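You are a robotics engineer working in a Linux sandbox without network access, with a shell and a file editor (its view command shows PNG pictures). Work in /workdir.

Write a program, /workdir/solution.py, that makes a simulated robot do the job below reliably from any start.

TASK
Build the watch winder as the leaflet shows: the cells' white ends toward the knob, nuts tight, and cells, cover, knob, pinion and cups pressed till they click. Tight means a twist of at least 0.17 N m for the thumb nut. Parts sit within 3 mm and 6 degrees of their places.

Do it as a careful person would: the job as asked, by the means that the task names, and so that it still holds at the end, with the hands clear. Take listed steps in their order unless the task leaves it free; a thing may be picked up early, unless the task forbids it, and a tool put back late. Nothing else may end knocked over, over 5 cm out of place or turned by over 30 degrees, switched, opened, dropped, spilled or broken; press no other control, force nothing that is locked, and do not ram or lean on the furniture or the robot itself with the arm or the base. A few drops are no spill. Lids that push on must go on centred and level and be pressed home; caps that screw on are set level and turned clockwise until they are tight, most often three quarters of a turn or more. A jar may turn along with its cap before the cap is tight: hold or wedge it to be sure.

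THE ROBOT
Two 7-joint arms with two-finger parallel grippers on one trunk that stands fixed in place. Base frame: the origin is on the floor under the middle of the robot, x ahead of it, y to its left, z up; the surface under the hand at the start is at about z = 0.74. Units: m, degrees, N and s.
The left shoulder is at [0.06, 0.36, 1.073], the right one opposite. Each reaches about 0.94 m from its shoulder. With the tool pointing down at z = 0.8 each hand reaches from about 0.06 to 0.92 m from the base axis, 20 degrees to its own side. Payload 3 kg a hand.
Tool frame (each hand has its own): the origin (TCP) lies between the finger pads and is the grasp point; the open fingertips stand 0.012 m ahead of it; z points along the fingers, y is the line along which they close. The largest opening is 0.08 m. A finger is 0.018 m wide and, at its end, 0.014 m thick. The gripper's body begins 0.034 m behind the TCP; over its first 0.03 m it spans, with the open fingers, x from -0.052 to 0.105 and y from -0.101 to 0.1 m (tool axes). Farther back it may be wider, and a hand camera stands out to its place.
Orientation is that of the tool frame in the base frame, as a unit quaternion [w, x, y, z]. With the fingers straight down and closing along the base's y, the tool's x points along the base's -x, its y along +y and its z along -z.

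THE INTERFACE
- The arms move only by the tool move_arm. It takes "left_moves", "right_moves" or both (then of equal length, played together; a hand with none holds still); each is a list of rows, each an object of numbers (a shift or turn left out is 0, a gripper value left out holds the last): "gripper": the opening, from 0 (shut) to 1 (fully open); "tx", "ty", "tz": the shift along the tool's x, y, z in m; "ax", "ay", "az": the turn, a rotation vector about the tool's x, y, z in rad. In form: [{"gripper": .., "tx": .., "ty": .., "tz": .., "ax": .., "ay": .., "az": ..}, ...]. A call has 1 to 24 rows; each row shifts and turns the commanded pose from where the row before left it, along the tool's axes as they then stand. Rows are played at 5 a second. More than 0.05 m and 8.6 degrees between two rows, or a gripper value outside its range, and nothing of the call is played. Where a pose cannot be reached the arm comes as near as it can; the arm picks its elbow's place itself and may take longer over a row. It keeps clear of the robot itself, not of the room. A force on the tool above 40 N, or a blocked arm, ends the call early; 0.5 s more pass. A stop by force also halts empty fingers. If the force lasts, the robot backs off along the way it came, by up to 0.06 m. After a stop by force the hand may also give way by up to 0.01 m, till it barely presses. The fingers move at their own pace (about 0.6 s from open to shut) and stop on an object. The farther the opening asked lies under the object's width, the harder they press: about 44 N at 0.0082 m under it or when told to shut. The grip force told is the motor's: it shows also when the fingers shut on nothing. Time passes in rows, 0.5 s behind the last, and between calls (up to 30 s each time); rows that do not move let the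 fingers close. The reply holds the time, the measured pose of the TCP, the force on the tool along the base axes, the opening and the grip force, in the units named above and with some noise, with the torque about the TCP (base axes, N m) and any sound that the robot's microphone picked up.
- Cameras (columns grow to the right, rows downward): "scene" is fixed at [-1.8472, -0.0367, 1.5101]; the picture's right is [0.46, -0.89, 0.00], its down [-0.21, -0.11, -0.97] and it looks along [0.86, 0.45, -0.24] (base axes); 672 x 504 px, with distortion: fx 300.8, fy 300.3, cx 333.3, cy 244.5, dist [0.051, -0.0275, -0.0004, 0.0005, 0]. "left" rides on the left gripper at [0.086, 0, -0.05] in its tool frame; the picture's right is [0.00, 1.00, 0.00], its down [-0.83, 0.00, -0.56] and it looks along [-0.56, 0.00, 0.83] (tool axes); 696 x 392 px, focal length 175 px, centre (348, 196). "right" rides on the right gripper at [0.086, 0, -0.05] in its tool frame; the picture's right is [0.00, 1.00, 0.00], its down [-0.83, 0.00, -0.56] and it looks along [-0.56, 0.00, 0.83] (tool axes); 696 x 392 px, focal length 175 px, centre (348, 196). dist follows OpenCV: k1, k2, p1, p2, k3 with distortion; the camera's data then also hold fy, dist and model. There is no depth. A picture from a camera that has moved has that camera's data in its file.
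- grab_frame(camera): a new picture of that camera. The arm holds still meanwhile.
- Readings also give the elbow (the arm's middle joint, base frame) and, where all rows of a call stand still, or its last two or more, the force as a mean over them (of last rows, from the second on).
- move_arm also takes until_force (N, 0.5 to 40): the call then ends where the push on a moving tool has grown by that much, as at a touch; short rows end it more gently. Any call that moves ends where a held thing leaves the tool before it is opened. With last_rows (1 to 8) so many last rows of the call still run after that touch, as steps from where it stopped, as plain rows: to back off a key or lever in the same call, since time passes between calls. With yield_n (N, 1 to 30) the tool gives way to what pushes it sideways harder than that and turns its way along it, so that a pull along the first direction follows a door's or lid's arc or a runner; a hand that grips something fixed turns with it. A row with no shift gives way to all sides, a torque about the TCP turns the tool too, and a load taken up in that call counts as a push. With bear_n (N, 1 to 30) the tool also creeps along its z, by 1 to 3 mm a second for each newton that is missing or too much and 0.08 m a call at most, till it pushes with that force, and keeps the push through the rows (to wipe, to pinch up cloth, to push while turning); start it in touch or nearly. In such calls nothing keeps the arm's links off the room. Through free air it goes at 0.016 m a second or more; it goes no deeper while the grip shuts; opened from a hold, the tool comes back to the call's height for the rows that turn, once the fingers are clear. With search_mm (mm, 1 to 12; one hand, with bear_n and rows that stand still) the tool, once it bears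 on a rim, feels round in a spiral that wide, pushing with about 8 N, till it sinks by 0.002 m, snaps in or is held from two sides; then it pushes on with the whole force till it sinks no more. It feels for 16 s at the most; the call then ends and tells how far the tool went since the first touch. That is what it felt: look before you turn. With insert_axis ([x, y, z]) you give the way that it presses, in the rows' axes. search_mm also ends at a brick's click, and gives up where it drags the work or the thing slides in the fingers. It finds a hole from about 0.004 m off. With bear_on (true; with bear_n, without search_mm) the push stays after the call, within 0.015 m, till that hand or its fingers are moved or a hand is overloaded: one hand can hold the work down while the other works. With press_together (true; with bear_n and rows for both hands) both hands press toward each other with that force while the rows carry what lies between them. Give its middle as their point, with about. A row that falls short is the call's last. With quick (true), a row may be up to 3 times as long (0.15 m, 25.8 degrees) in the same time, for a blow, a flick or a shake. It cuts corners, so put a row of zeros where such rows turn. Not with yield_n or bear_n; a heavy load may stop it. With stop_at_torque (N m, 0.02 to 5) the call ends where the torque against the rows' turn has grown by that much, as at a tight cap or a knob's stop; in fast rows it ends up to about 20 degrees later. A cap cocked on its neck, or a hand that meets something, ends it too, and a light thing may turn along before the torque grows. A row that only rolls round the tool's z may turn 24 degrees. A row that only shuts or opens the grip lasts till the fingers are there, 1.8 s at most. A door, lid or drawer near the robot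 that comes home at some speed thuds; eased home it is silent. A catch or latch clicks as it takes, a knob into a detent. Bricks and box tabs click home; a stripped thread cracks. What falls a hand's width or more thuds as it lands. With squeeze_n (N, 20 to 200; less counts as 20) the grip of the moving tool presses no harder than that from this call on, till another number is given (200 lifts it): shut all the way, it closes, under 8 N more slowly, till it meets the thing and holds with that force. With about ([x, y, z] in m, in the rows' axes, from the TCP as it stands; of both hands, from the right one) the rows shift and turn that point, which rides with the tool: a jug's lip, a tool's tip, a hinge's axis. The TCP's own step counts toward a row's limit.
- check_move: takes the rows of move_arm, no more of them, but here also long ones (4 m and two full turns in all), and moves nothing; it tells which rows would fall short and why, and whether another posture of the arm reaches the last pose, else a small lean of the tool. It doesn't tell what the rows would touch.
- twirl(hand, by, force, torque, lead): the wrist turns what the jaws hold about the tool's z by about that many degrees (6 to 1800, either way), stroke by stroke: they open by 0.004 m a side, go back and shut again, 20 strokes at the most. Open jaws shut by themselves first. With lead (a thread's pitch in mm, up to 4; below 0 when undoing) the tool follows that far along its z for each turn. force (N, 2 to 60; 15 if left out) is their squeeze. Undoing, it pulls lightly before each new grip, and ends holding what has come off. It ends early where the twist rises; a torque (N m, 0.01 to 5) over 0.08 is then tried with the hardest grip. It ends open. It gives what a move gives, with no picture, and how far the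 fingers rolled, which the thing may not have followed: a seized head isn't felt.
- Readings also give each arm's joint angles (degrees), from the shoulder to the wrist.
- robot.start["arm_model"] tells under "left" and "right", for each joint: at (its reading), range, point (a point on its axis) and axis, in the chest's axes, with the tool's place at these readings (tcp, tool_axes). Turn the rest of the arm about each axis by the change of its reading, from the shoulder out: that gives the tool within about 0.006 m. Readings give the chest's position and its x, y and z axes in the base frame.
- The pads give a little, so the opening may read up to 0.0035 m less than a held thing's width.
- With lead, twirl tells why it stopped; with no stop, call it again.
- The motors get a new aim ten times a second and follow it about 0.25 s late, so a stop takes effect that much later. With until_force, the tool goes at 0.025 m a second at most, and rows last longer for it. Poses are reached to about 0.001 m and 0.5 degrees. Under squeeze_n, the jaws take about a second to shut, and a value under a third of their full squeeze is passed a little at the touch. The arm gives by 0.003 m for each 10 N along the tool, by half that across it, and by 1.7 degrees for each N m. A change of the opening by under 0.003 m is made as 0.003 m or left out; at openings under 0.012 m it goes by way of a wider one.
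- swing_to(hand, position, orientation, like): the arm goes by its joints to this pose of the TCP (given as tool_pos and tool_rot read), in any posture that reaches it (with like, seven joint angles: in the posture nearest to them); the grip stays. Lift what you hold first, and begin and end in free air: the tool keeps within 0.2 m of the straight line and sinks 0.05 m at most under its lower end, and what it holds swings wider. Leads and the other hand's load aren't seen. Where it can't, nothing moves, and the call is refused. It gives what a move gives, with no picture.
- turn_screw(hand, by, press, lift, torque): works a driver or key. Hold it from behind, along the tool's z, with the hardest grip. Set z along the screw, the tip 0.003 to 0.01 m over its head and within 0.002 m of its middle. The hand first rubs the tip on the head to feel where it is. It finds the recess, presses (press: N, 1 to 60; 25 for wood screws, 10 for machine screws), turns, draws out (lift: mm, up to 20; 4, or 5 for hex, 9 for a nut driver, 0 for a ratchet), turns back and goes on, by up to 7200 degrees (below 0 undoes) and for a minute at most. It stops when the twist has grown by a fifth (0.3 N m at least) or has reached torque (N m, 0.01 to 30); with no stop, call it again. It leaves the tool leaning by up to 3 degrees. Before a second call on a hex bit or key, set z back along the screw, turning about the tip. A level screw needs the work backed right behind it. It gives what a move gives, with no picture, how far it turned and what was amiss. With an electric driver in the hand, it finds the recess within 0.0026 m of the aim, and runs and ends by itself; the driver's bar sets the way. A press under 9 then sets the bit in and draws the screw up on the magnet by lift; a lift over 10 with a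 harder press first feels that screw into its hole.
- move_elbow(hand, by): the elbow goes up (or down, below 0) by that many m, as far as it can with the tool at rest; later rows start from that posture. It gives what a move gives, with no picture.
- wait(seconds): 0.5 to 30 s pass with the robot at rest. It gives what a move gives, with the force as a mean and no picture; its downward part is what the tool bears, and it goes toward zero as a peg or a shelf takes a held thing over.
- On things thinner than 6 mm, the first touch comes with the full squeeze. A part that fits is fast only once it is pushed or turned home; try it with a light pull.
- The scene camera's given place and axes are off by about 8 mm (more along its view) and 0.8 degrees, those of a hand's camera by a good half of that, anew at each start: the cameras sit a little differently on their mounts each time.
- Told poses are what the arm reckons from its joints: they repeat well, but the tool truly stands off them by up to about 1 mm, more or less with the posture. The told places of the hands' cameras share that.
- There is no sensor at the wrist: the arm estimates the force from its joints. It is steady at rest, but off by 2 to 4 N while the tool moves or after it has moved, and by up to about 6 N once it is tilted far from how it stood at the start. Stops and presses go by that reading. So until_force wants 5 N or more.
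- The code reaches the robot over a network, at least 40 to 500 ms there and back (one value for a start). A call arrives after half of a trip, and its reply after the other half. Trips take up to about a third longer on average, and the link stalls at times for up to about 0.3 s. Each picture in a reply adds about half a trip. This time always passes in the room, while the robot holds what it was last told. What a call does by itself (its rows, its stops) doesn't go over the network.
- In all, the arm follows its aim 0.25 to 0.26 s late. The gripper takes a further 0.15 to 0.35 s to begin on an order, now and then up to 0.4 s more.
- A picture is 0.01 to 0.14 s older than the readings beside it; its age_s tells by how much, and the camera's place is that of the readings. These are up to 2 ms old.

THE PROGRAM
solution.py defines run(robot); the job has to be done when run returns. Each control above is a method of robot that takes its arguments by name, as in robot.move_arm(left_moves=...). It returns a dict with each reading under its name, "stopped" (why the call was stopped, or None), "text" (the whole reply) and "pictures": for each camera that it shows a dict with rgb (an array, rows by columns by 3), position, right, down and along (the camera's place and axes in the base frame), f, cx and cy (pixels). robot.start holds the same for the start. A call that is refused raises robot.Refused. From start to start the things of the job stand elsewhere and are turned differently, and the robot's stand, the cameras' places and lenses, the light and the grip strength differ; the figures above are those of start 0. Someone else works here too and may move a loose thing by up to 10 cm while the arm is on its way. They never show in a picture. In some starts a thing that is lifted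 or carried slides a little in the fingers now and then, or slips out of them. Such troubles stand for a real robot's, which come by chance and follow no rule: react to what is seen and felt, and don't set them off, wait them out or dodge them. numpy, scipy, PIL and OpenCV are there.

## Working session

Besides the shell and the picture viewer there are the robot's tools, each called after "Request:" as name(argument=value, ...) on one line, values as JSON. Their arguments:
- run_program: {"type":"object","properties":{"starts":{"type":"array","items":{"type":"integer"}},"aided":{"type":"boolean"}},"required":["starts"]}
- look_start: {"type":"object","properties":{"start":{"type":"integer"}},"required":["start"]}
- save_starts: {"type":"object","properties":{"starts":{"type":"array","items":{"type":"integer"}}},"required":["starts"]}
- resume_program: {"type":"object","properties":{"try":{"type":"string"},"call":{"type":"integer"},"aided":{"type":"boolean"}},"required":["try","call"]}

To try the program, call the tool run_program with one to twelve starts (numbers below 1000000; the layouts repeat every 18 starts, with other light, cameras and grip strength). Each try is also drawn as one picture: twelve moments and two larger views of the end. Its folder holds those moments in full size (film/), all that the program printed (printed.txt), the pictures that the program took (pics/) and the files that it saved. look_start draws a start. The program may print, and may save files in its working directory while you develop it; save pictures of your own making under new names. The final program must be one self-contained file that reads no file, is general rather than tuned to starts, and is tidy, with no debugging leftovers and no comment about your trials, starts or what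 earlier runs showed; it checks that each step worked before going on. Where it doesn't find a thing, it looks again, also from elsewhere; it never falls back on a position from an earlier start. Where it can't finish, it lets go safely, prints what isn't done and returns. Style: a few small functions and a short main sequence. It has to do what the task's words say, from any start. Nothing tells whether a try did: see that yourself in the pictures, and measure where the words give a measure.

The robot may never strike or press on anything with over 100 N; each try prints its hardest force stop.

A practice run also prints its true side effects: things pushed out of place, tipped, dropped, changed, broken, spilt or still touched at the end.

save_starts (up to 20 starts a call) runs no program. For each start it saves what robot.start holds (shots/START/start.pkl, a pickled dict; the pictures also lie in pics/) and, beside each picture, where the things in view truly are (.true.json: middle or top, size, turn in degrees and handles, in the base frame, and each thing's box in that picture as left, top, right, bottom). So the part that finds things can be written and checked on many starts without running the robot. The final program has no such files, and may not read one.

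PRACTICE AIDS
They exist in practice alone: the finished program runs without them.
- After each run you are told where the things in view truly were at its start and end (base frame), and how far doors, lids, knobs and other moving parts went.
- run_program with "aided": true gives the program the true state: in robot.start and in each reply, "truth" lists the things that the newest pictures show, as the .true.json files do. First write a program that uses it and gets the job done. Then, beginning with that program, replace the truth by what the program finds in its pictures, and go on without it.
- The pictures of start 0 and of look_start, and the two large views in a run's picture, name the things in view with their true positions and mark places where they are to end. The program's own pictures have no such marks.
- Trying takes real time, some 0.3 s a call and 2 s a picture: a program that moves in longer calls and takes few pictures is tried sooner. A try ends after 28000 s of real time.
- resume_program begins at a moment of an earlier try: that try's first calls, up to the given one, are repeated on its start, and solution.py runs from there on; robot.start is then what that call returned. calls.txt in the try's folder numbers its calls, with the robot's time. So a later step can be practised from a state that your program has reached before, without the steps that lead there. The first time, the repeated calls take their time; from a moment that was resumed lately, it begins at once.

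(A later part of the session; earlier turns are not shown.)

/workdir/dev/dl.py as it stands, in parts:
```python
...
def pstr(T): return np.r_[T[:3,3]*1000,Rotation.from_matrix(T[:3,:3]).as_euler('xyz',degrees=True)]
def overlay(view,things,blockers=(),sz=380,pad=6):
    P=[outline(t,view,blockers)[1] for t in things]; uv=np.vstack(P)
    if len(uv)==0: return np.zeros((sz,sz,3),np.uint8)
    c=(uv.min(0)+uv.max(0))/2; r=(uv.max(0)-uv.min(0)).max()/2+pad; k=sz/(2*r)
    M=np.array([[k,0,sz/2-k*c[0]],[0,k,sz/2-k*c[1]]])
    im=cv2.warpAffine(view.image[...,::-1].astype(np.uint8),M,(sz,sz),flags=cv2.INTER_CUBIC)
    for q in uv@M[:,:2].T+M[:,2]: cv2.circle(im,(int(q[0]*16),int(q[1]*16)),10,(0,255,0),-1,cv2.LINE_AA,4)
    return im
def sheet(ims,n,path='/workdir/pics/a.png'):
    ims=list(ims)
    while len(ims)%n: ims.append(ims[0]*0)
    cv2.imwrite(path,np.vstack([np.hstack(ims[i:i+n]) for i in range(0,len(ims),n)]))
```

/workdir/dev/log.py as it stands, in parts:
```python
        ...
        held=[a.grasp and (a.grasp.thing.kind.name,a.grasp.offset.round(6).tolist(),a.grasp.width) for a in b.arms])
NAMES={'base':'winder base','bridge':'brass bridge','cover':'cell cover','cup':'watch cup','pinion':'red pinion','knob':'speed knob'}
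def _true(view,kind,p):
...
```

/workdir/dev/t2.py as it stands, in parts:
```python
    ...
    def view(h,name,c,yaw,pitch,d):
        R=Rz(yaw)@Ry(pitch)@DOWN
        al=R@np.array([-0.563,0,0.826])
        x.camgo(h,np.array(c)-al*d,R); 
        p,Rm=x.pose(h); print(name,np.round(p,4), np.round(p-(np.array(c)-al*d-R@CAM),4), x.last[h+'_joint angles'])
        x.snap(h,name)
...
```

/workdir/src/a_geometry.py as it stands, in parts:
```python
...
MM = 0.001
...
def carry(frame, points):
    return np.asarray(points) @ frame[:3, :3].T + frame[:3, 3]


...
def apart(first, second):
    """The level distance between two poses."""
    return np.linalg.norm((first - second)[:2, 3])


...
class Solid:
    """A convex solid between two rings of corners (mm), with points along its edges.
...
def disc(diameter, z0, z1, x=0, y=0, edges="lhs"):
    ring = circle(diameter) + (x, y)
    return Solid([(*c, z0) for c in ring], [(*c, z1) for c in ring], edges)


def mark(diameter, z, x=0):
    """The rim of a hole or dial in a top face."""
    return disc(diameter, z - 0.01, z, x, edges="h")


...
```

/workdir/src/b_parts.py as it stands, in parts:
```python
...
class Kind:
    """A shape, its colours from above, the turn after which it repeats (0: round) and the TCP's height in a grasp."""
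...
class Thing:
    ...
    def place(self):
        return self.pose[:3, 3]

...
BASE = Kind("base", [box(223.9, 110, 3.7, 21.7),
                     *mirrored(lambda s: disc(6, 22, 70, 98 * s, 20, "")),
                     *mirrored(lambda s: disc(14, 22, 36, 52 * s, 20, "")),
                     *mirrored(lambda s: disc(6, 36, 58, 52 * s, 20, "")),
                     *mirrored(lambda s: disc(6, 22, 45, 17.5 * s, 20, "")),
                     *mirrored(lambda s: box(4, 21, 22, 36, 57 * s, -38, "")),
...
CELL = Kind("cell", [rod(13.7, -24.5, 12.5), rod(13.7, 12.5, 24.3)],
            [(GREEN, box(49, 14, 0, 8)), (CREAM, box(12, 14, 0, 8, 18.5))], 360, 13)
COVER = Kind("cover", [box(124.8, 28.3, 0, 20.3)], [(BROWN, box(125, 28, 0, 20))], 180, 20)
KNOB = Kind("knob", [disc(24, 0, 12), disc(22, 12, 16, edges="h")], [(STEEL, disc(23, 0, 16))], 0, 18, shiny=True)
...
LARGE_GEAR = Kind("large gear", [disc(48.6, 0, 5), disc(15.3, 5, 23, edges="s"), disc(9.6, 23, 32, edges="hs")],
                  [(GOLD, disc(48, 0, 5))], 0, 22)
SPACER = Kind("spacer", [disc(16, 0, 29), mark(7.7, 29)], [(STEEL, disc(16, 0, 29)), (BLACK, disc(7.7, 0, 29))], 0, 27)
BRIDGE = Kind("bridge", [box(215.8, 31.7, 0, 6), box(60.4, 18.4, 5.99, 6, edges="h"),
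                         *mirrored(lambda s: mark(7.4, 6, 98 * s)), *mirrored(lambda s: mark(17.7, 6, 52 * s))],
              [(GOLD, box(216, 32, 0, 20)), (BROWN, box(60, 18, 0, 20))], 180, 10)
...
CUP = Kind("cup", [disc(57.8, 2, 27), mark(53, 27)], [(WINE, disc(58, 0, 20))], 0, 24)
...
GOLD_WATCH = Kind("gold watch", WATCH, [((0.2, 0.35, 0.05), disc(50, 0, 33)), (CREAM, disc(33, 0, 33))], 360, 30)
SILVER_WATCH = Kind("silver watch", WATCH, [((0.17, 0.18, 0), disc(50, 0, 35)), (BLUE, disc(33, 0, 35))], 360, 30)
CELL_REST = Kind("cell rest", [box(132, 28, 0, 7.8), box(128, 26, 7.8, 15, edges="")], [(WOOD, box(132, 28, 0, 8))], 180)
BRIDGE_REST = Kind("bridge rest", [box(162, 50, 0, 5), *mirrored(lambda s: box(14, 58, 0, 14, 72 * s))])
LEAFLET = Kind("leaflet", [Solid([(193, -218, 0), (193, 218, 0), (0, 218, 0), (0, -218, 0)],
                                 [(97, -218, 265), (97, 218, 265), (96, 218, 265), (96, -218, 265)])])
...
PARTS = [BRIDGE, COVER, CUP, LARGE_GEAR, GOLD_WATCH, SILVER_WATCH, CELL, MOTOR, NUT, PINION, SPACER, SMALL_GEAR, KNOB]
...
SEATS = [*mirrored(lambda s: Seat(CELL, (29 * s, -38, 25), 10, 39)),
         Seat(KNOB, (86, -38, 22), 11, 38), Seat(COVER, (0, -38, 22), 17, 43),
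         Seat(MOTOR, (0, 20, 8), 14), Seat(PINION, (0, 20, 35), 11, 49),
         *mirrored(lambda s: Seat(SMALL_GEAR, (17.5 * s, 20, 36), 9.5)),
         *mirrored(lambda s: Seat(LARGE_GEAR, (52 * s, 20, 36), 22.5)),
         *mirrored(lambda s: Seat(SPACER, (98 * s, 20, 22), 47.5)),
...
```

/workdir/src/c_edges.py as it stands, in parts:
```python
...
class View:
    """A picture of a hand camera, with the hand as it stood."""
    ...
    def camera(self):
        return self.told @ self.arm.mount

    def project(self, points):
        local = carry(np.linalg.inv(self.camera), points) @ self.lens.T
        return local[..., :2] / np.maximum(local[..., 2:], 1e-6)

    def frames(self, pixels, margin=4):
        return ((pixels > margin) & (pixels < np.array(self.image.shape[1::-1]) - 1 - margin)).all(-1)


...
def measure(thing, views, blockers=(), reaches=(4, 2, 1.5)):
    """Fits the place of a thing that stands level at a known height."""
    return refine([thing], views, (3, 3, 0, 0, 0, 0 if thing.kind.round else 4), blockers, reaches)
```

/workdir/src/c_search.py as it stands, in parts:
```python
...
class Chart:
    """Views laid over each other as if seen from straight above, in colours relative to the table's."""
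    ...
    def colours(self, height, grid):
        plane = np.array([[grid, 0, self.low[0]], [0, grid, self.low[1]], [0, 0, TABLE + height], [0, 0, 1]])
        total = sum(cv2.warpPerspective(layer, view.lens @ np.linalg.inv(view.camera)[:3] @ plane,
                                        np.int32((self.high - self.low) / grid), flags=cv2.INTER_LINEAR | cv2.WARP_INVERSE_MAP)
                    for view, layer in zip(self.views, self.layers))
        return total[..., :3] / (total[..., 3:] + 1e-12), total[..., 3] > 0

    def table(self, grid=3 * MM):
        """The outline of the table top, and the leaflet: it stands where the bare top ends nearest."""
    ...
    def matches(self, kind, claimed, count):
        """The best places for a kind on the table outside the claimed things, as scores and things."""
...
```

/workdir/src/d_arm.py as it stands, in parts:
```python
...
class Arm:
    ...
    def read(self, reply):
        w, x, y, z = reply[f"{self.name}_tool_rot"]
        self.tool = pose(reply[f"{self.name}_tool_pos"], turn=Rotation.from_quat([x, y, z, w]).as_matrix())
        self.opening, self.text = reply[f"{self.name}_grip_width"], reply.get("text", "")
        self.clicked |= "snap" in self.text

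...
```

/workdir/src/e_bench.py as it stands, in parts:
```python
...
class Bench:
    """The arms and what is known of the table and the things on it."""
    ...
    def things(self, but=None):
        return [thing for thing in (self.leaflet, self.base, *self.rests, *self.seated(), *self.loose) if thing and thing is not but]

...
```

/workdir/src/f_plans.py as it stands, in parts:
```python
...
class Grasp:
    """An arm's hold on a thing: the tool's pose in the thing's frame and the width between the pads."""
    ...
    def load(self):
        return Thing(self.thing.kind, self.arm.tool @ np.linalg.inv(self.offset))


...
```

```bash
cd /workdir; tail -42 runs/024_start16/log.txt | cut -c1-200; grep -h 'stops so far' -m1 runs/024_start{1,2,16}/log.txt | cut -c1-420; grep -h -B3 'stops so far: 2' -m1 runs/024_start16/log.txt | cut -c1-420
cat > dev/rl.py <<'EOF'
from dl import *
import sys
KD={k.name:k for k in[BASE,LEAFLET,CELL_REST,BRIDGE_REST,*PARTS]}
NAMES={'base':'winder base','bridge':'brass bridge','cover':'cell cover','cup':'watch cup','pinion':'red pinion','knob':'speed knob'}
class FR: start={f'{h}_{k}':v for h,s in(('left',1),('right',-1)) for k,v in dict(tool_rot=[0,0,1,0],tool_pos=[0.35,0.55*s,1.05],grip_width=0.08).items()}
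def recs(run):
    out={}
    with open(f'/workdir/runs/{run}/views.pkl','rb') as f:
        while True:
            try: r=pickle.load(f); r['run']=run; out[r['n']]=r
            except EOFError: return out
def bench_of(s):
    b=Bench(FR())
    if s['table']: c=np.array(s['table']); b.table=Solid(c[:4]/MM,c[4:]/MM,edges='')
    for a,m,h in zip(b.arms,s['mounts'],s['held']):
        a.mount=np.array(m); a.grasp=h and Grasp(a,Thing(KD[h[0]],np.eye(4)),np.array(h[1]),h[2])
    for n,p in s['things']:
        t=Thing(KD[n],np.array(p))
        if n=='leaflet': b.leaflet=t
        elif n=='base': b.base=t
        elif 'rest' in n: b.rests.append(t)
        else: b.loose.append(t)
    b.done=SEATS[:s['done']]; b.surveys=s['surveys']; return b
def view_of(r,b):
    arm=b.arms[r['arm']=='right']; arm.tool,arm.opening=r['tool'],r['opening']
    v=View(dict(r['pic'],rgb=cv2.imread(f"/workdir/runs/{r['run']}/v{r['n']}.png")[:,:,::-1].copy()),arm); v.truth=r['truth']; v.n=r['n']; return v
def at(run,n):
    r=recs(run)[n]; b=bench_of(r['state']); return b,view_of(r,b)
def draw(ch,table,things,g=0.0022):
    a=ch.colours(0.012,g)[0]*[1,1,2]
    l=np.stack([a[...,2]+(2*a[...,0]+a[...,1])/3,a[...,2]+(-a[...,0]+a[...,1])/3,a[...,2]-(a[...,0]+2*a[...,1])/3],-1)
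    im=np.ascontiguousarray(np.clip(np.exp(l)*120,0,255).astype(np.uint8)[...,::-1])
    if table: cv2.polylines(im,[np.int32((table.corners[:4,:2]-ch.low)/g)],True,(255,0,0))
    for t in things:
        cv2.polylines(im,[cv2.convexHull(np.int32((carry(t.pose,t.kind.corners)[:,:2]-ch.low)/g+0.5))],True,(0,255,0))
        cv2.putText(im,t.kind.name[:7],np.int32((t.place[:2]-ch.low)/g+[8,-8]),0,0.35,(255,255,255))
    return im
EOF
cd dev; cat > q1.py <<'EOF'
from rl import *
R=recs('024_start16'); ns=[n for n in R if n>741]; b=bench_of(R[ns[0]]['state']); vs=[view_of(R[n],b) for n in ns]
ims=[draw(Chart(vs),b.table,b.things())]
R=recs('024_start5'); ns=[n for n in R if 125<n<175 and abs(R[n]['tool'][2,3]-0.93)<0.01]; b=bench_of(R[ns[0]]['state']); vs=[view_of(R[n],b) for n in ns]
ch=Chart(vs,b.table,[b.leaflet]); ims.append(draw(ch,b.table,b.things()))
for sc,t in list(ch.matches(BRIDGE,[b.leaflet,b.base],2)):
    views = sorted(vs, key=lambda view: np.linalg.norm(view.camera[:3, 3] - t.place)- view.frames(view.project(t.place), 20)); print(sc,pstr(t.pose),[(v.n,v.arm.name) for v in views[:3]],measure(t,views[:1],reaches=(5,3,2,1.5)),pstr(t.pose))
b,v=at('024_start1',[n for n in recs('024_start1') if n>178][0]); ch=Chart([v],b.table,[b.leaflet]); ims.append(draw(ch,b.table,b.things()))
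sheet(ims,3)
EOF
python3 q1.py
```

```text
  bear(28, 16) h 0.2 off [0.3 0.4] click True
    #739 975.2 r 1{'squeeze_n': 200} [497.8 -79.3 822.6] yaw 82.3 lean 0.2 j [18, 22, 14, 133, -11, 26, -42] F [-2, 2, -1] w 63.7 g 0.0 stops so far: 2, the hardest at 40 N
    #740 976.6 r 4 [496.8 -79.8 841.3] yaw 82.3 lean 0.2 j [17, 19, 14, 134, -10, 29, -43] F [-1, 0, -2] w 63.7 g 0.0 stops so far: 2, the hardest at 40 N
    #741 look right
  SEATED cup click True agree 0.90 [ 0.3  0.  -0.3 -0.1  0.1 -0. ] true [ 0.3 -0.   0. ] h 27 dyaw 0 tilt 0
FIT 16 cup call 741 clock 977 real 1983
    #742 977.8 r 2 [496.1 -79.5 889.7] yaw 82.3 lean 0.2 j [16, 12, 17, 134, -6, 35, -45] F [-1, 1, -3] w 63.7 g 0.1 stops so far: 2, the hardest at 40 N
    #743 981.1 r 13 [ 349.6 -550.1 1049.1] yaw 0.0 lean 0.0 j [-23, -36, -10, 156, -7, 60, -28] F [0, 0, -1] w 63.7 g 0.1 stops so far: 2, the hardest at 40 N
    #744 983.0 l 6 [419.3 380.1 929.2] yaw -0.1 lean 0.3 j [44, -27, -52, 160, -33, 42, 20] F [1, -1, -1] w 79.8 g 0.1 stops so far: 2, the hardest at 40 N
    #745 look left
    #746 985.3 l 8 [420.3  99.8 930.2] yaw 0.0 lean 0.3 j [70, -5, -34, 147, -5, 37, 40] F [0, 1, 0] w 79.8 g 0.0 stops so far: 2, the hardest at 40 N
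    #747 look left
    #748 986.9 l 4 [580.9 100.2 929.7] yaw 0.0 lean 0.1 j [62, 20, -37, 119, 16, 46, 15] F [1, 1, 0] w 79.8 g 0.1 stops so far: 2, the hardest at 40 N
    #749 look left
    #750 989.0 l 7 [579.3 380.8 929. ] yaw -0.2 lean 0.3 j [45, 11, -48, 132, 13, 41, -12] F [1, 0, 0] w 79.8 g 0.1 stops so far: 2, the hardest at 40 N
    #751 look left
    #752 991.3 l 8 [ 348.8  548.  1049.3] yaw 0.3 lean 0.4 j [15, -50, -44, 154, -34, 70, -4] F [2, 0, -1] w 79.8 g 0.0 stops so far: 2, the hardest at 40 N
    #753 993.1 r 6 [ 420.2 -379.9  930.4] yaw 0.0 lean 0.2 j [-9, -18, 6, 162, 3, 36, -6] F [-3, 1, -1] w 79.8 g 0.1 stops so far: 2, the hardest at 40 N
    #754 look right
    #755 995.9 r 7 [ 420.9 -101.2  931. ] yaw -0.1 lean 0.4 j [6, -5, 30, 147, 4, 37, 33] F [-2, 0, -2] w 79.8 g 0.0 stops so far: 2, the hardest at 40 N
    #756 look right
    #757 997.5 r 4 [580.3 -99.7 930.1] yaw 0.0 lean 0.1 j [4, 18, 24, 119, -10, 45, 33] F [0, 1, -2] w 79.8 g 0.1 stops so far: 2, the hardest at 40 N
    #758 look right
    #759 1000.5 r 8 [ 580.2 -378.1  929.7] yaw 0.0 lean 0.1 j [-15, 7, 13, 133, -3, 40, 0] F [-2, 2, -1] w 79.8 g 0.1 stops so far: 2, the hardest at 40 N
    #760 look right
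    #761 1002.1 r 4 [ 710.2 -380.5  930.2] yaw 0.0 lean 0.1 j [-15, 27, 15, 103, -9, 51, 4] F [-2, 2, -2] w 79.8 g 0.1 stops so far: 2, the hardest at 40 N
    #762 look right
    #763 1004.4 r 8 [709.6 -99.4 929.6] yaw -0.1 lean 0.2 j [8, 36, 18, 89, -12, 57, 29] F [-1, 0, -1] w 79.8 g 0.0 stops so far: 2, the hardest at 40 N
    #764 look right
    #765 1005.9 r 4 [ 549.9 -100.4  928.7] yaw 0.0 lean 0.2 j [7, 13, 22, 126, -7, 42, 33] F [0, 2, -2] w 79.8 g 0.0 stops so far: 2, the hardest at 40 N
    #766 1007.9 r 7 [ 550.3 -379.1  931.5] yaw 0.2 lean 0.2 j [-11, 3, 9, 138, -1, 39, -2] F [-1, 2, -2] w 79.8 g 0.1 stops so far: 2, the hardest at 40 N
    #767 1010.6 r 7 [ 819.8 -381.5  930.6] yaw 0.2 lean 0.2 j [-8, 48, 9, 67, -8, 66, 2] F [-1, 2, -3] w 79.8 g 0.0 stops so far: 2, the hardest at 40 N
    #768 look right
    #769 1014.0 r 13 [ 348.2 -547.2 1048.4] yaw -0.3 lean 0.0 j [-29, -36, -4, 156, -2, 60, -31] F [0, 2, -1] w 79.8 g 0.2 stops so far: 2, the hardest at 40 N
    #770 1017.6 l 11 [710.  380.  929.4] yaw -0.1 lean 0.4 j [36, 35, -43, 102, 28, 55, -19] F [0, 0, -2] w 79.8 g 0.1 stops so far: 2, the hardest at 40 N
    #771 look left
    #772 1020.7 l 8 [709.4 100.  929.6] yaw 0.0 lean 0.3 j [52, 42, -38, 88, 28, 60, 6] F [-1, 1, -1] w 79.8 g 0.1 stops so far: 2, the hardest at 40 N
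    #773 look left
    #774 1022.2 l 4 [551.  100.8 928.3] yaw 0.0 lean 0.3 j [73, 17, -46, 125, 18, 44, 15] F [1, 1, -1] w 79.8 g 0.0 stops so far: 2, the hardest at 40 N
    #775 1024.9 l 7 [550.6 378.5 931.3] yaw -0.2 lean 0.4 j [58, 6, -60, 138, 7, 39, -7] F [0, 0, -2] w 79.8 g 0.0 stops so far: 2, the hardest at 40 N
    #776 1027.6 l 7 [819.3 381.8 930.8] yaw 0.3 lean 0.2 j [22, 54, -39, 66, 33, 70, -15] F [1, 0, -2] w 79.8 g 0.1 stops so far: 2, the hardest at 40 N
    #777 look left
    #175 301.9 r 16{'bear_n': 28} [ 606.7 -103.6  774.6] yaw 81.9 lean 1.2 j [-7, 43, 31, 112, -40, 35, -31] F [2, -1, 3] w 22.9 g 31.2 stops so far: 1, the hardest at 48 N | stopped in row 14 (right hand): the force on the tool passed its limit at 48 N (the readings are from after the stop); the commanded pose is now the measured one
    #81 137.5 l 4 [576.9 -74.8 774.4] yaw -84.4 lean 0.4 j [24, 48, 18, 95, -22, 41, -32] F [-1, 1, 1] w 19.8 g 0.2 stops so far: 1, the hardest at 40 N | stopped in row 2 (left hand): the force on the tool passed its limit at 40 N (the readings are from after the stop); the commanded pose is now the measured one
    #62 122.4 r 6{'bear_n': 8, 'search_mm': 3} [ 532.7 -114.6  760.6] yaw 91.4 lean 0.3 j [-17, 42, 40, 125, -53, 32, -28] F [0, 1, -1] w 71.0 g 0.0 the right tool went since the first touch: [-0.0004, -0.0032, -0.0136] | stops so far: 1, the hardest at 40 N | stopped in row 6 (right hand): the force on the tool passed its limit at 40 N (the readings are from after the stop); the commanded pose is now the measured on
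  feel() h 9.6 off [0.3 0.3] click False
    #181 262.6 r 6{'bear_n': 8, 'search_mm': 3} [559.8 -52.8 780.6] yaw 82.0 lean 0.4 j [-12, 46, 43, 114, -50, 40, -19] F [-2, 0, 0] w 22.6 g 33.3 the right tool went since the first touch: [-0.0001, -0.001, -0.0077] | stops so far: 1, the hardest at 40 N | stopped in row 6 (right hand): it sank and bears again, or is held from two sides; the commanded pose is now the measured one
  bear(8, 6){'search_mm': 3} h 1.6 off [ 0.4 -0.5] click False
    #182 264.1 r 16{'bear_n': 28} [559.3 -51.9 775.3] yaw 82.1 lean 0.6 j [-12, 47, 42, 114, -50, 39, -19] F [-3, 2, 0] w 22.9 g 32.9 heard: snap | stops so far: 2, the hardest at 40 N | stopped in row 5 (right hand): the force on the tool passed its limit at 40 N (the readings are from after the stop); the commanded pose is now the measured one
0.7783621 [485.   -35.   754.     0.     0.    89.18] [(142, 'right'), (133, 'left'), (140, 'right')] 0.31430700370742953 [484.48 -31.48 754.     0.     0.    89.7 ]
0.64482576 [515.    95.   754.     0.     0.    73.44] [(133, 'left'), (131, 'left'), (142, 'right')] 0.1255535473736624 [515.91  94.84 754.     0.     0.    72.74]
```

View /workdir/pics/a.png

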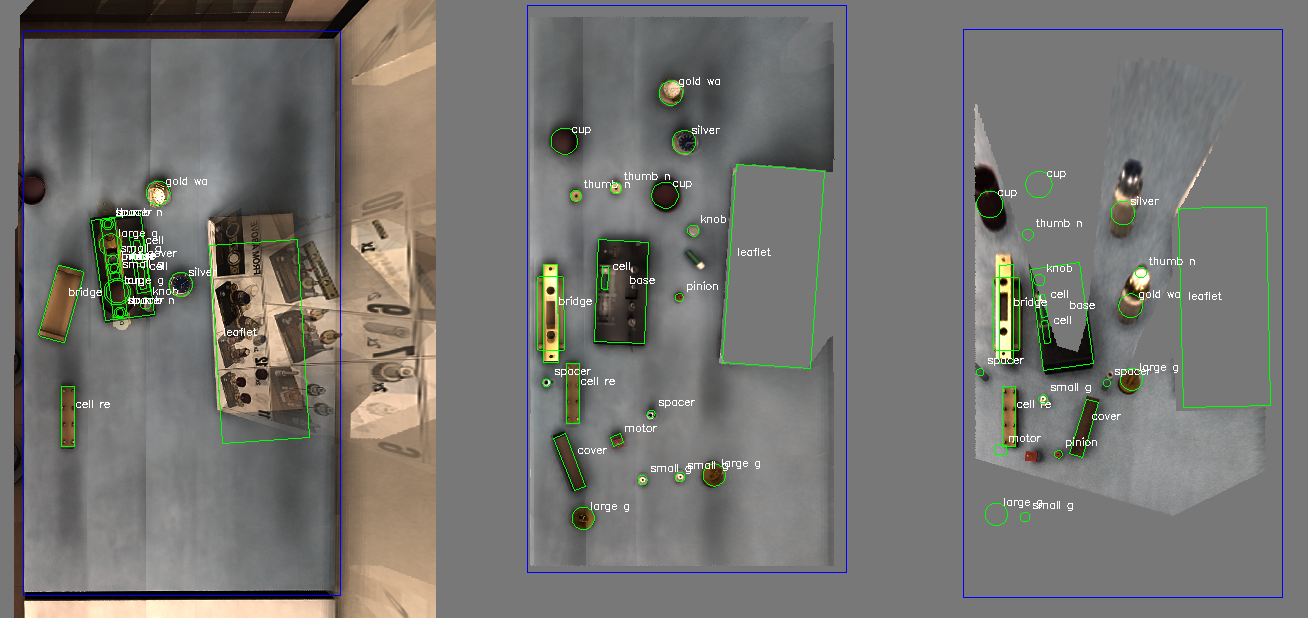

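```bash
cd /workdir; grep -E '#(7[5-9]|8[0-3]) ' runs/024_start2/log.txt | cut -c1-330; grep -E '#(17[2-9]) ' runs/024_start1/log.txt | cut -c1-230; grep -h leaflet truth_all.txt | head -20 | cut -c1-200
cd dev; cat > q1.py <<'EOF'
from rl import *
R=recs('024_start16'); ims=[]
for ns in ([n for n in R if n<20],[n for n in R if n<38],[n for n in R if n>741]):
    b=bench_of(R[ns[0]]['state']); vs=[view_of(R[n],b) for n in ns]; ch=Chart(vs)
    colours, seen = ch.colours(0, 0.003)
    bare = cv2.morphologyEx(np.uint8(seen & (np.linalg.norm(colours[..., :2], axis=2) < 0.14)), cv2.MORPH_OPEN, np.ones((5, 5)))
    ims.append(np.dstack([bare*255]*3))
ims.append(cv2.resize(vs[2].image[:,:,::-1],None,fx=0.75,fy=0.75)); h=max(i.shape[0] for i in ims)
cv2.imwrite('/workdir/pics/a.png',np.hstack([np.pad(i,((0,h-i.shape[0]),(0,0),(0,0))) for i in ims]))
EOF
python3 q1.py
```

```text
    #75 127.6 l 3 [577.1 -75.3 800. ] yaw -84.8 lean 0.1 j [23, 46, 20, 96, -21, 42, -32] F [-1, 1, 0] w 12.8 g 42.9 
    #76 look left
    #77 128.5 l 1 [578.2 -75.5 791.3] yaw -84.3 lean 0.1 j [23, 47, 19, 95, -21, 42, -32] F [-1, 2, -1] w 12.8 g 42.9 
    #78 130.4 l 9{'until_force': 6} [577.7 -74.6 783. ] yaw -84.3 lean 0.0 j [23, 47, 19, 95, -21, 41, -32] F [0, 2, 0] w 12.8 g 43.2 stopped in row 7 (left hand): TOUCH
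    #79 134.2 l 16{'bear_n': 28} [577.7 -75.3 777.5] yaw -84.4 lean 0.4 j [24, 48, 18, 94, -22, 41, -32] F [-12, 12, 28] w 12.8 g 43.4 heard: snap
    #80 136.5 l 1{'squeeze_n': 200} [577.6 -75.1 777.6] yaw -84.4 lean 0.4 j [24, 48, 18, 95, -22, 41, -32] F [-1, 1, 0] w 19.8 g 0.1 
    #81 137.5 l 4 [576.9 -74.8 774.4] yaw -84.4 lean 0.4 j [24, 48, 18, 95, -22, 41, -32] F [-1, 1, 1] w 19.8 g 0.2 stops so far: 1, the hardest at 40 N | stopped in row 2 (left hand): the force on the tool passed its limit at 40 N (the readings are from after the stop); the commanded pose is now the measured one
    #82 look left
    #83 138.9 l 3 [577.6 -74.6 890. ] yaw -84.4 lean 0.4 j [21, 36, 22, 97, -17, 51, -34] F [0, 2, 0] w 19.8 g 0.0 stops so far: 1, the hardest at 40 N
    #172 293.6 r 1 [ 606.9 -104.8  794. ] yaw 82.0 lean 0.5 j [-9, 41, 34, 112, -37, 38, -33] F [3, 0, 1] w 22.9 g 31.2 
    #173 295.4 r 10{'until_force': 6} [ 607.3 -105.   788.5] yaw 82.0 lean 0.3 j [-8, 42, 34, 112, -38, 38, -33] F [3, 0, 3] w 22.9 g 30.9 stopped in row 5 (right hand): TOUCH
    #174 298.4 r 6{'bear_n': 8, 'search_mm': 3} [ 606.5 -105.   780.6] yaw 81.9 lean 0.2 j [-8, 43, 33, 112, -38, 36, -32] F [3, -1, 2] w 22.9 g 31.1 the right tool went since the first touch: [-0.0005, -0.0001, -0.0078] | stopped
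    #175 301.9 r 16{'bear_n': 28} [ 606.7 -103.6  774.6] yaw 81.9 lean 1.2 j [-7, 43, 31, 112, -40, 35, -31] F [2, -1, 3] w 22.9 g 31.2 stops so far: 1, the hardest at 48 N | stopped in row 14 (right hand): the force on the tool p
    #176 303.3 r 1{'squeeze_n': 200} [ 607.4 -104.   774.6] yaw 81.9 lean 1.1 j [-7, 43, 31, 112, -40, 35, -31] F [2, 0, 1] w 29.9 g 0.4 heard: snap | stops so far: 1, the hardest at 48 N
    #177 304.9 r 4 [ 606.9 -103.3  804.4] yaw 81.9 lean 1.1 j [-9, 40, 34, 113, -37, 37, -32] F [3, -1, 0] w 29.9 g 0.1 stops so far: 1, the hardest at 48 N
    #178 look right
    #179 306.8 r 3 [ 606.5 -104.2  890. ] yaw 81.9 lean 1.1 j [-14, 30, 41, 115, -29, 44, -38] F [1, 0, 0] w 29.9 g 0.1 stops so far: 1, the hardest at 48 N
   leaflet [0.805, -0.032, 0.873] [0.42, 0.193, 0.265] -93.0 0 [0.74, 1.005] 
```

View /workdir/pics/a.png

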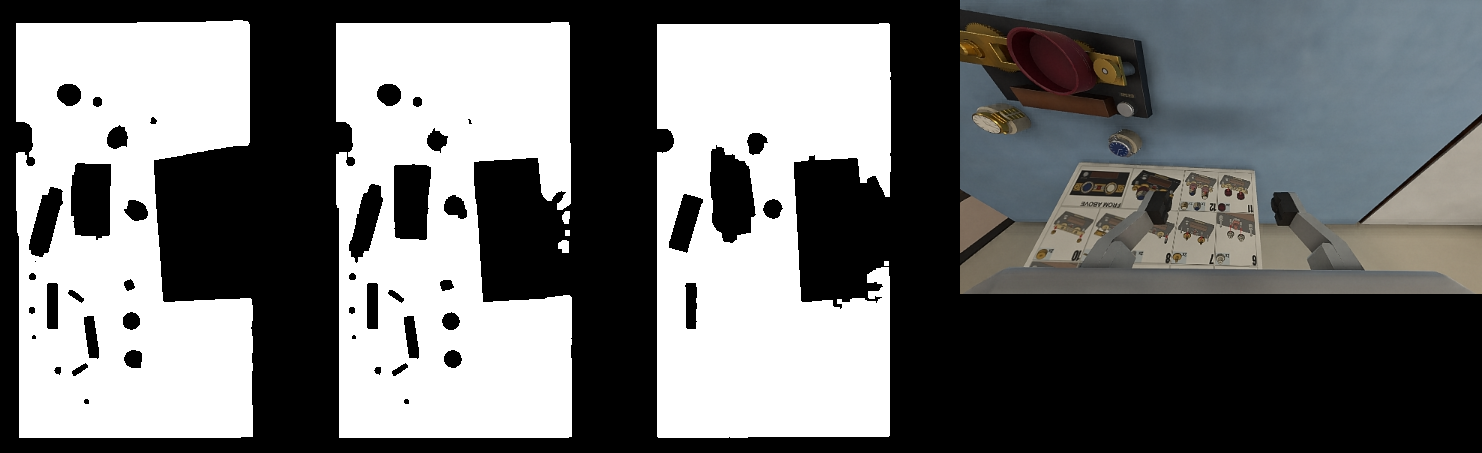

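```bash
cd /workdir/dev; cat > q1.py <<'EOF'
from rl import *
ims=[]
def hover(run,kind):
    R=recs(run); out=[]
    for n,r in R.items():
        if r['held'] or r['tool'][2,3]>0.86: continue
        b=bench_of(r['state']); c=[t for t in b.loose if t.kind is kind and apart(t.pose,r['tool'])<0.005]
        if c: out.append((b,view_of(r,b),c[0]))
    return out
for run,kind,i in (('024_start5',GOLD_WATCH,-1),('024_start5',SILVER_WATCH,-1),('024_start5',KNOB,0),('024_start16',KNOB,0),('024_start5',CUP,0),('024_start16',SPACER,0)):
    b,v,t=hover(run,kind)[i]; print(kind.name,measure(t,[v],b.things(but=t)))
    ims+=[overlay(v,[t],sz=330,pad=10)]
for run,kind in (('024_start5',GOLD_WATCH),('024_start5',SILVER_WATCH),('024_start5',LARGE_GEAR),('024_start2',CELL),('024_start5',CUP),('024_start2',COVER)):
    R=recs(run); r=[r for r in R.values() if r['held'] and r['held'][0]==kind.name][1]; b=bench_of(r['state']); v=view_of(r,b); ims+=[overlay(v,[v.arm.grasp.load],sz=330,pad=10)]
sheet(ims,4)
EOF
python3 q1.py
```

```text
gold watch 0.5030121375659579
silver watch 0.5803435131123191
knob 0.4670932909163336
knob 0.5627290029544383
cup 0.6408320520487096
spacer 0.5456922063392333
```

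View /workdir/pics/a.png

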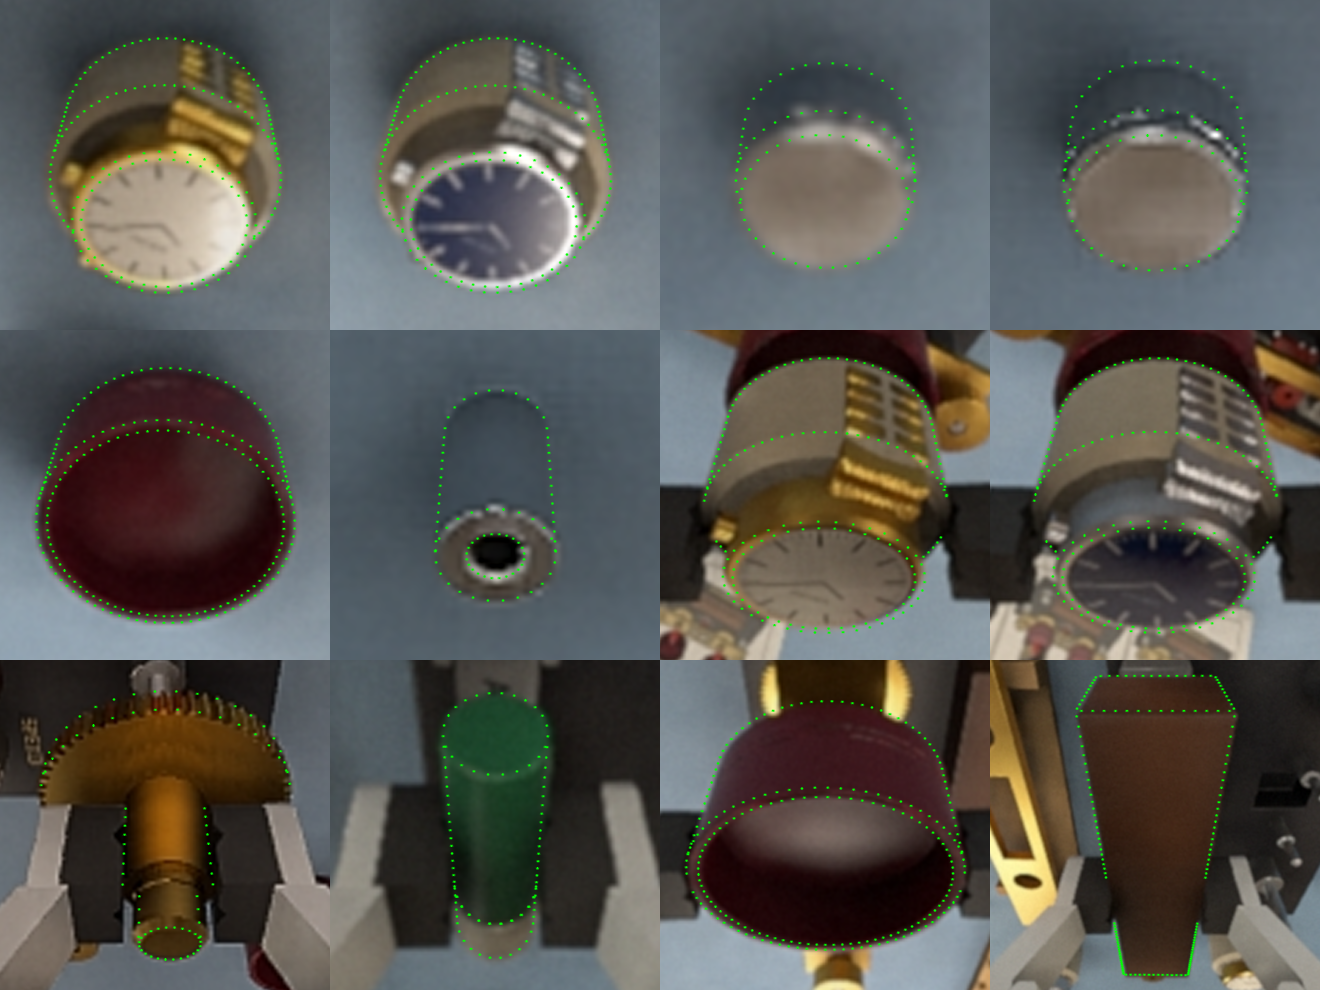

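```bash
cd /workdir; cat > dev/ed.py <<'EOF'
def sub(f,a,b):
    f='/workdir/'+f; s=open(f).read(); assert s.count(a)==1,(f,a,s.count(a)); open(f,'w').write(s.replace(a,b))
def between(f,a,b,new):
    f='/workdir/'+f; s=open(f).read(); i=s.index(a); j=s.index(b,i) if b else len(s); open(f,'w').write(s[:i]+new+s[j:])
EOF
cd dev; cat > q2.py <<'EOF'
from rl import *
def hover(run,kind):
    R=recs(run); out=[]
    for n,r in R.items():
        if r['held'] or r['tool'][2,3]>0.86: continue
        b=bench_of(r['state']); c=[t for t in b.loose if t.kind is kind and apart(t.pose,r['tool'])<0.005]
        if c: out.append((b,view_of(r,b),c[0]))
    return out
H=hover('024_start5',GOLD_WATCH)[-1:]+hover('024_start5',SILVER_WATCH)[-1:]
for d in (42,44,46,48):
  for z in (25,26.5,28):
    K=Kind('w',[disc(51.7,0,23,edges='ls'),disc(d,23,z,edges='h'),disc(38,26,37,edges='h'),mark(34.4,37)],GOLD_WATCH.patches,360,30)
    print(d,z,[round(measure(Thing(K,t.pose),[v]),2) for b,v,t in H],end=' | ')
  print()
H=hover('024_start5',KNOB)+hover('024_start16',KNOB)+hover('024_start1',KNOB)+hover('024_start2',KNOB)
for name,S in dict(now=KNOB.solids,a=[disc(24,0,12,edges='l'),disc(22,12,16,edges='h')],b=[disc(24,0,14,edges='h'),disc(22,14,16,edges='h')],c=[disc(24,0,14,edges='lh'),disc(21.5,14,16,edges='h')],d=[disc(24,0,14,edges=''),disc(22,14,16,edges='h')],e=[disc(24,0,13,edges='h'),disc(21,13,16,edges='h')]).items():
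    K=Kind('k',S,KNOB.patches); print(name,[round(measure(Thing(K,t.pose),[v]),2) for b,v,t in H])
EOF
python3 q2.py
```

```text
42 25 [np.float64(0.47), np.float64(0.56)] | 42 26.5 [np.float64(0.48), np.float64(0.57)] | 42 28 [np.float64(0.49), np.float64(0.57)] | 
44 25 [np.float64(0.5), np.float64(0.56)] | 44 26.5 [np.float64(0.5), np.float64(0.59)] | 44 28 [np.float64(0.52), np.float64(0.6)] | 
46 25 [np.float64(0.58), np.float64(0.65)] | 46 26.5 [np.float64(0.51), np.float64(0.6)] | 46 28 [np.float64(0.48), np.float64(0.6)] | 
48 25 [np.float64(0.5), np.float64(0.58)] | 48 26.5 [np.float64(0.57), np.float64(0.63)] | 48 28 [np.float64(0.53), np.float64(0.6)] | 
now [np.float64(0.47), np.float64(0.56), np.float64(0.74), np.float64(0.55)]
a [np.float64(0.51), np.float64(0.5), np.float64(0.81), np.float64(0.5)]
b [np.float64(0.7), np.float64(0.72), np.float64(0.71), np.float64(0.62)]
c [np.float64(0.67), np.float64(0.77), np.float64(0.89), np.float64(0.72)]
d [np.float64(0.63), np.float64(0.72), np.float64(0.88), np.float64(0.65)]
e [np.float64(0.75), np.float64(0.71), np.float64(0.7), np.float64(0.65)]
```

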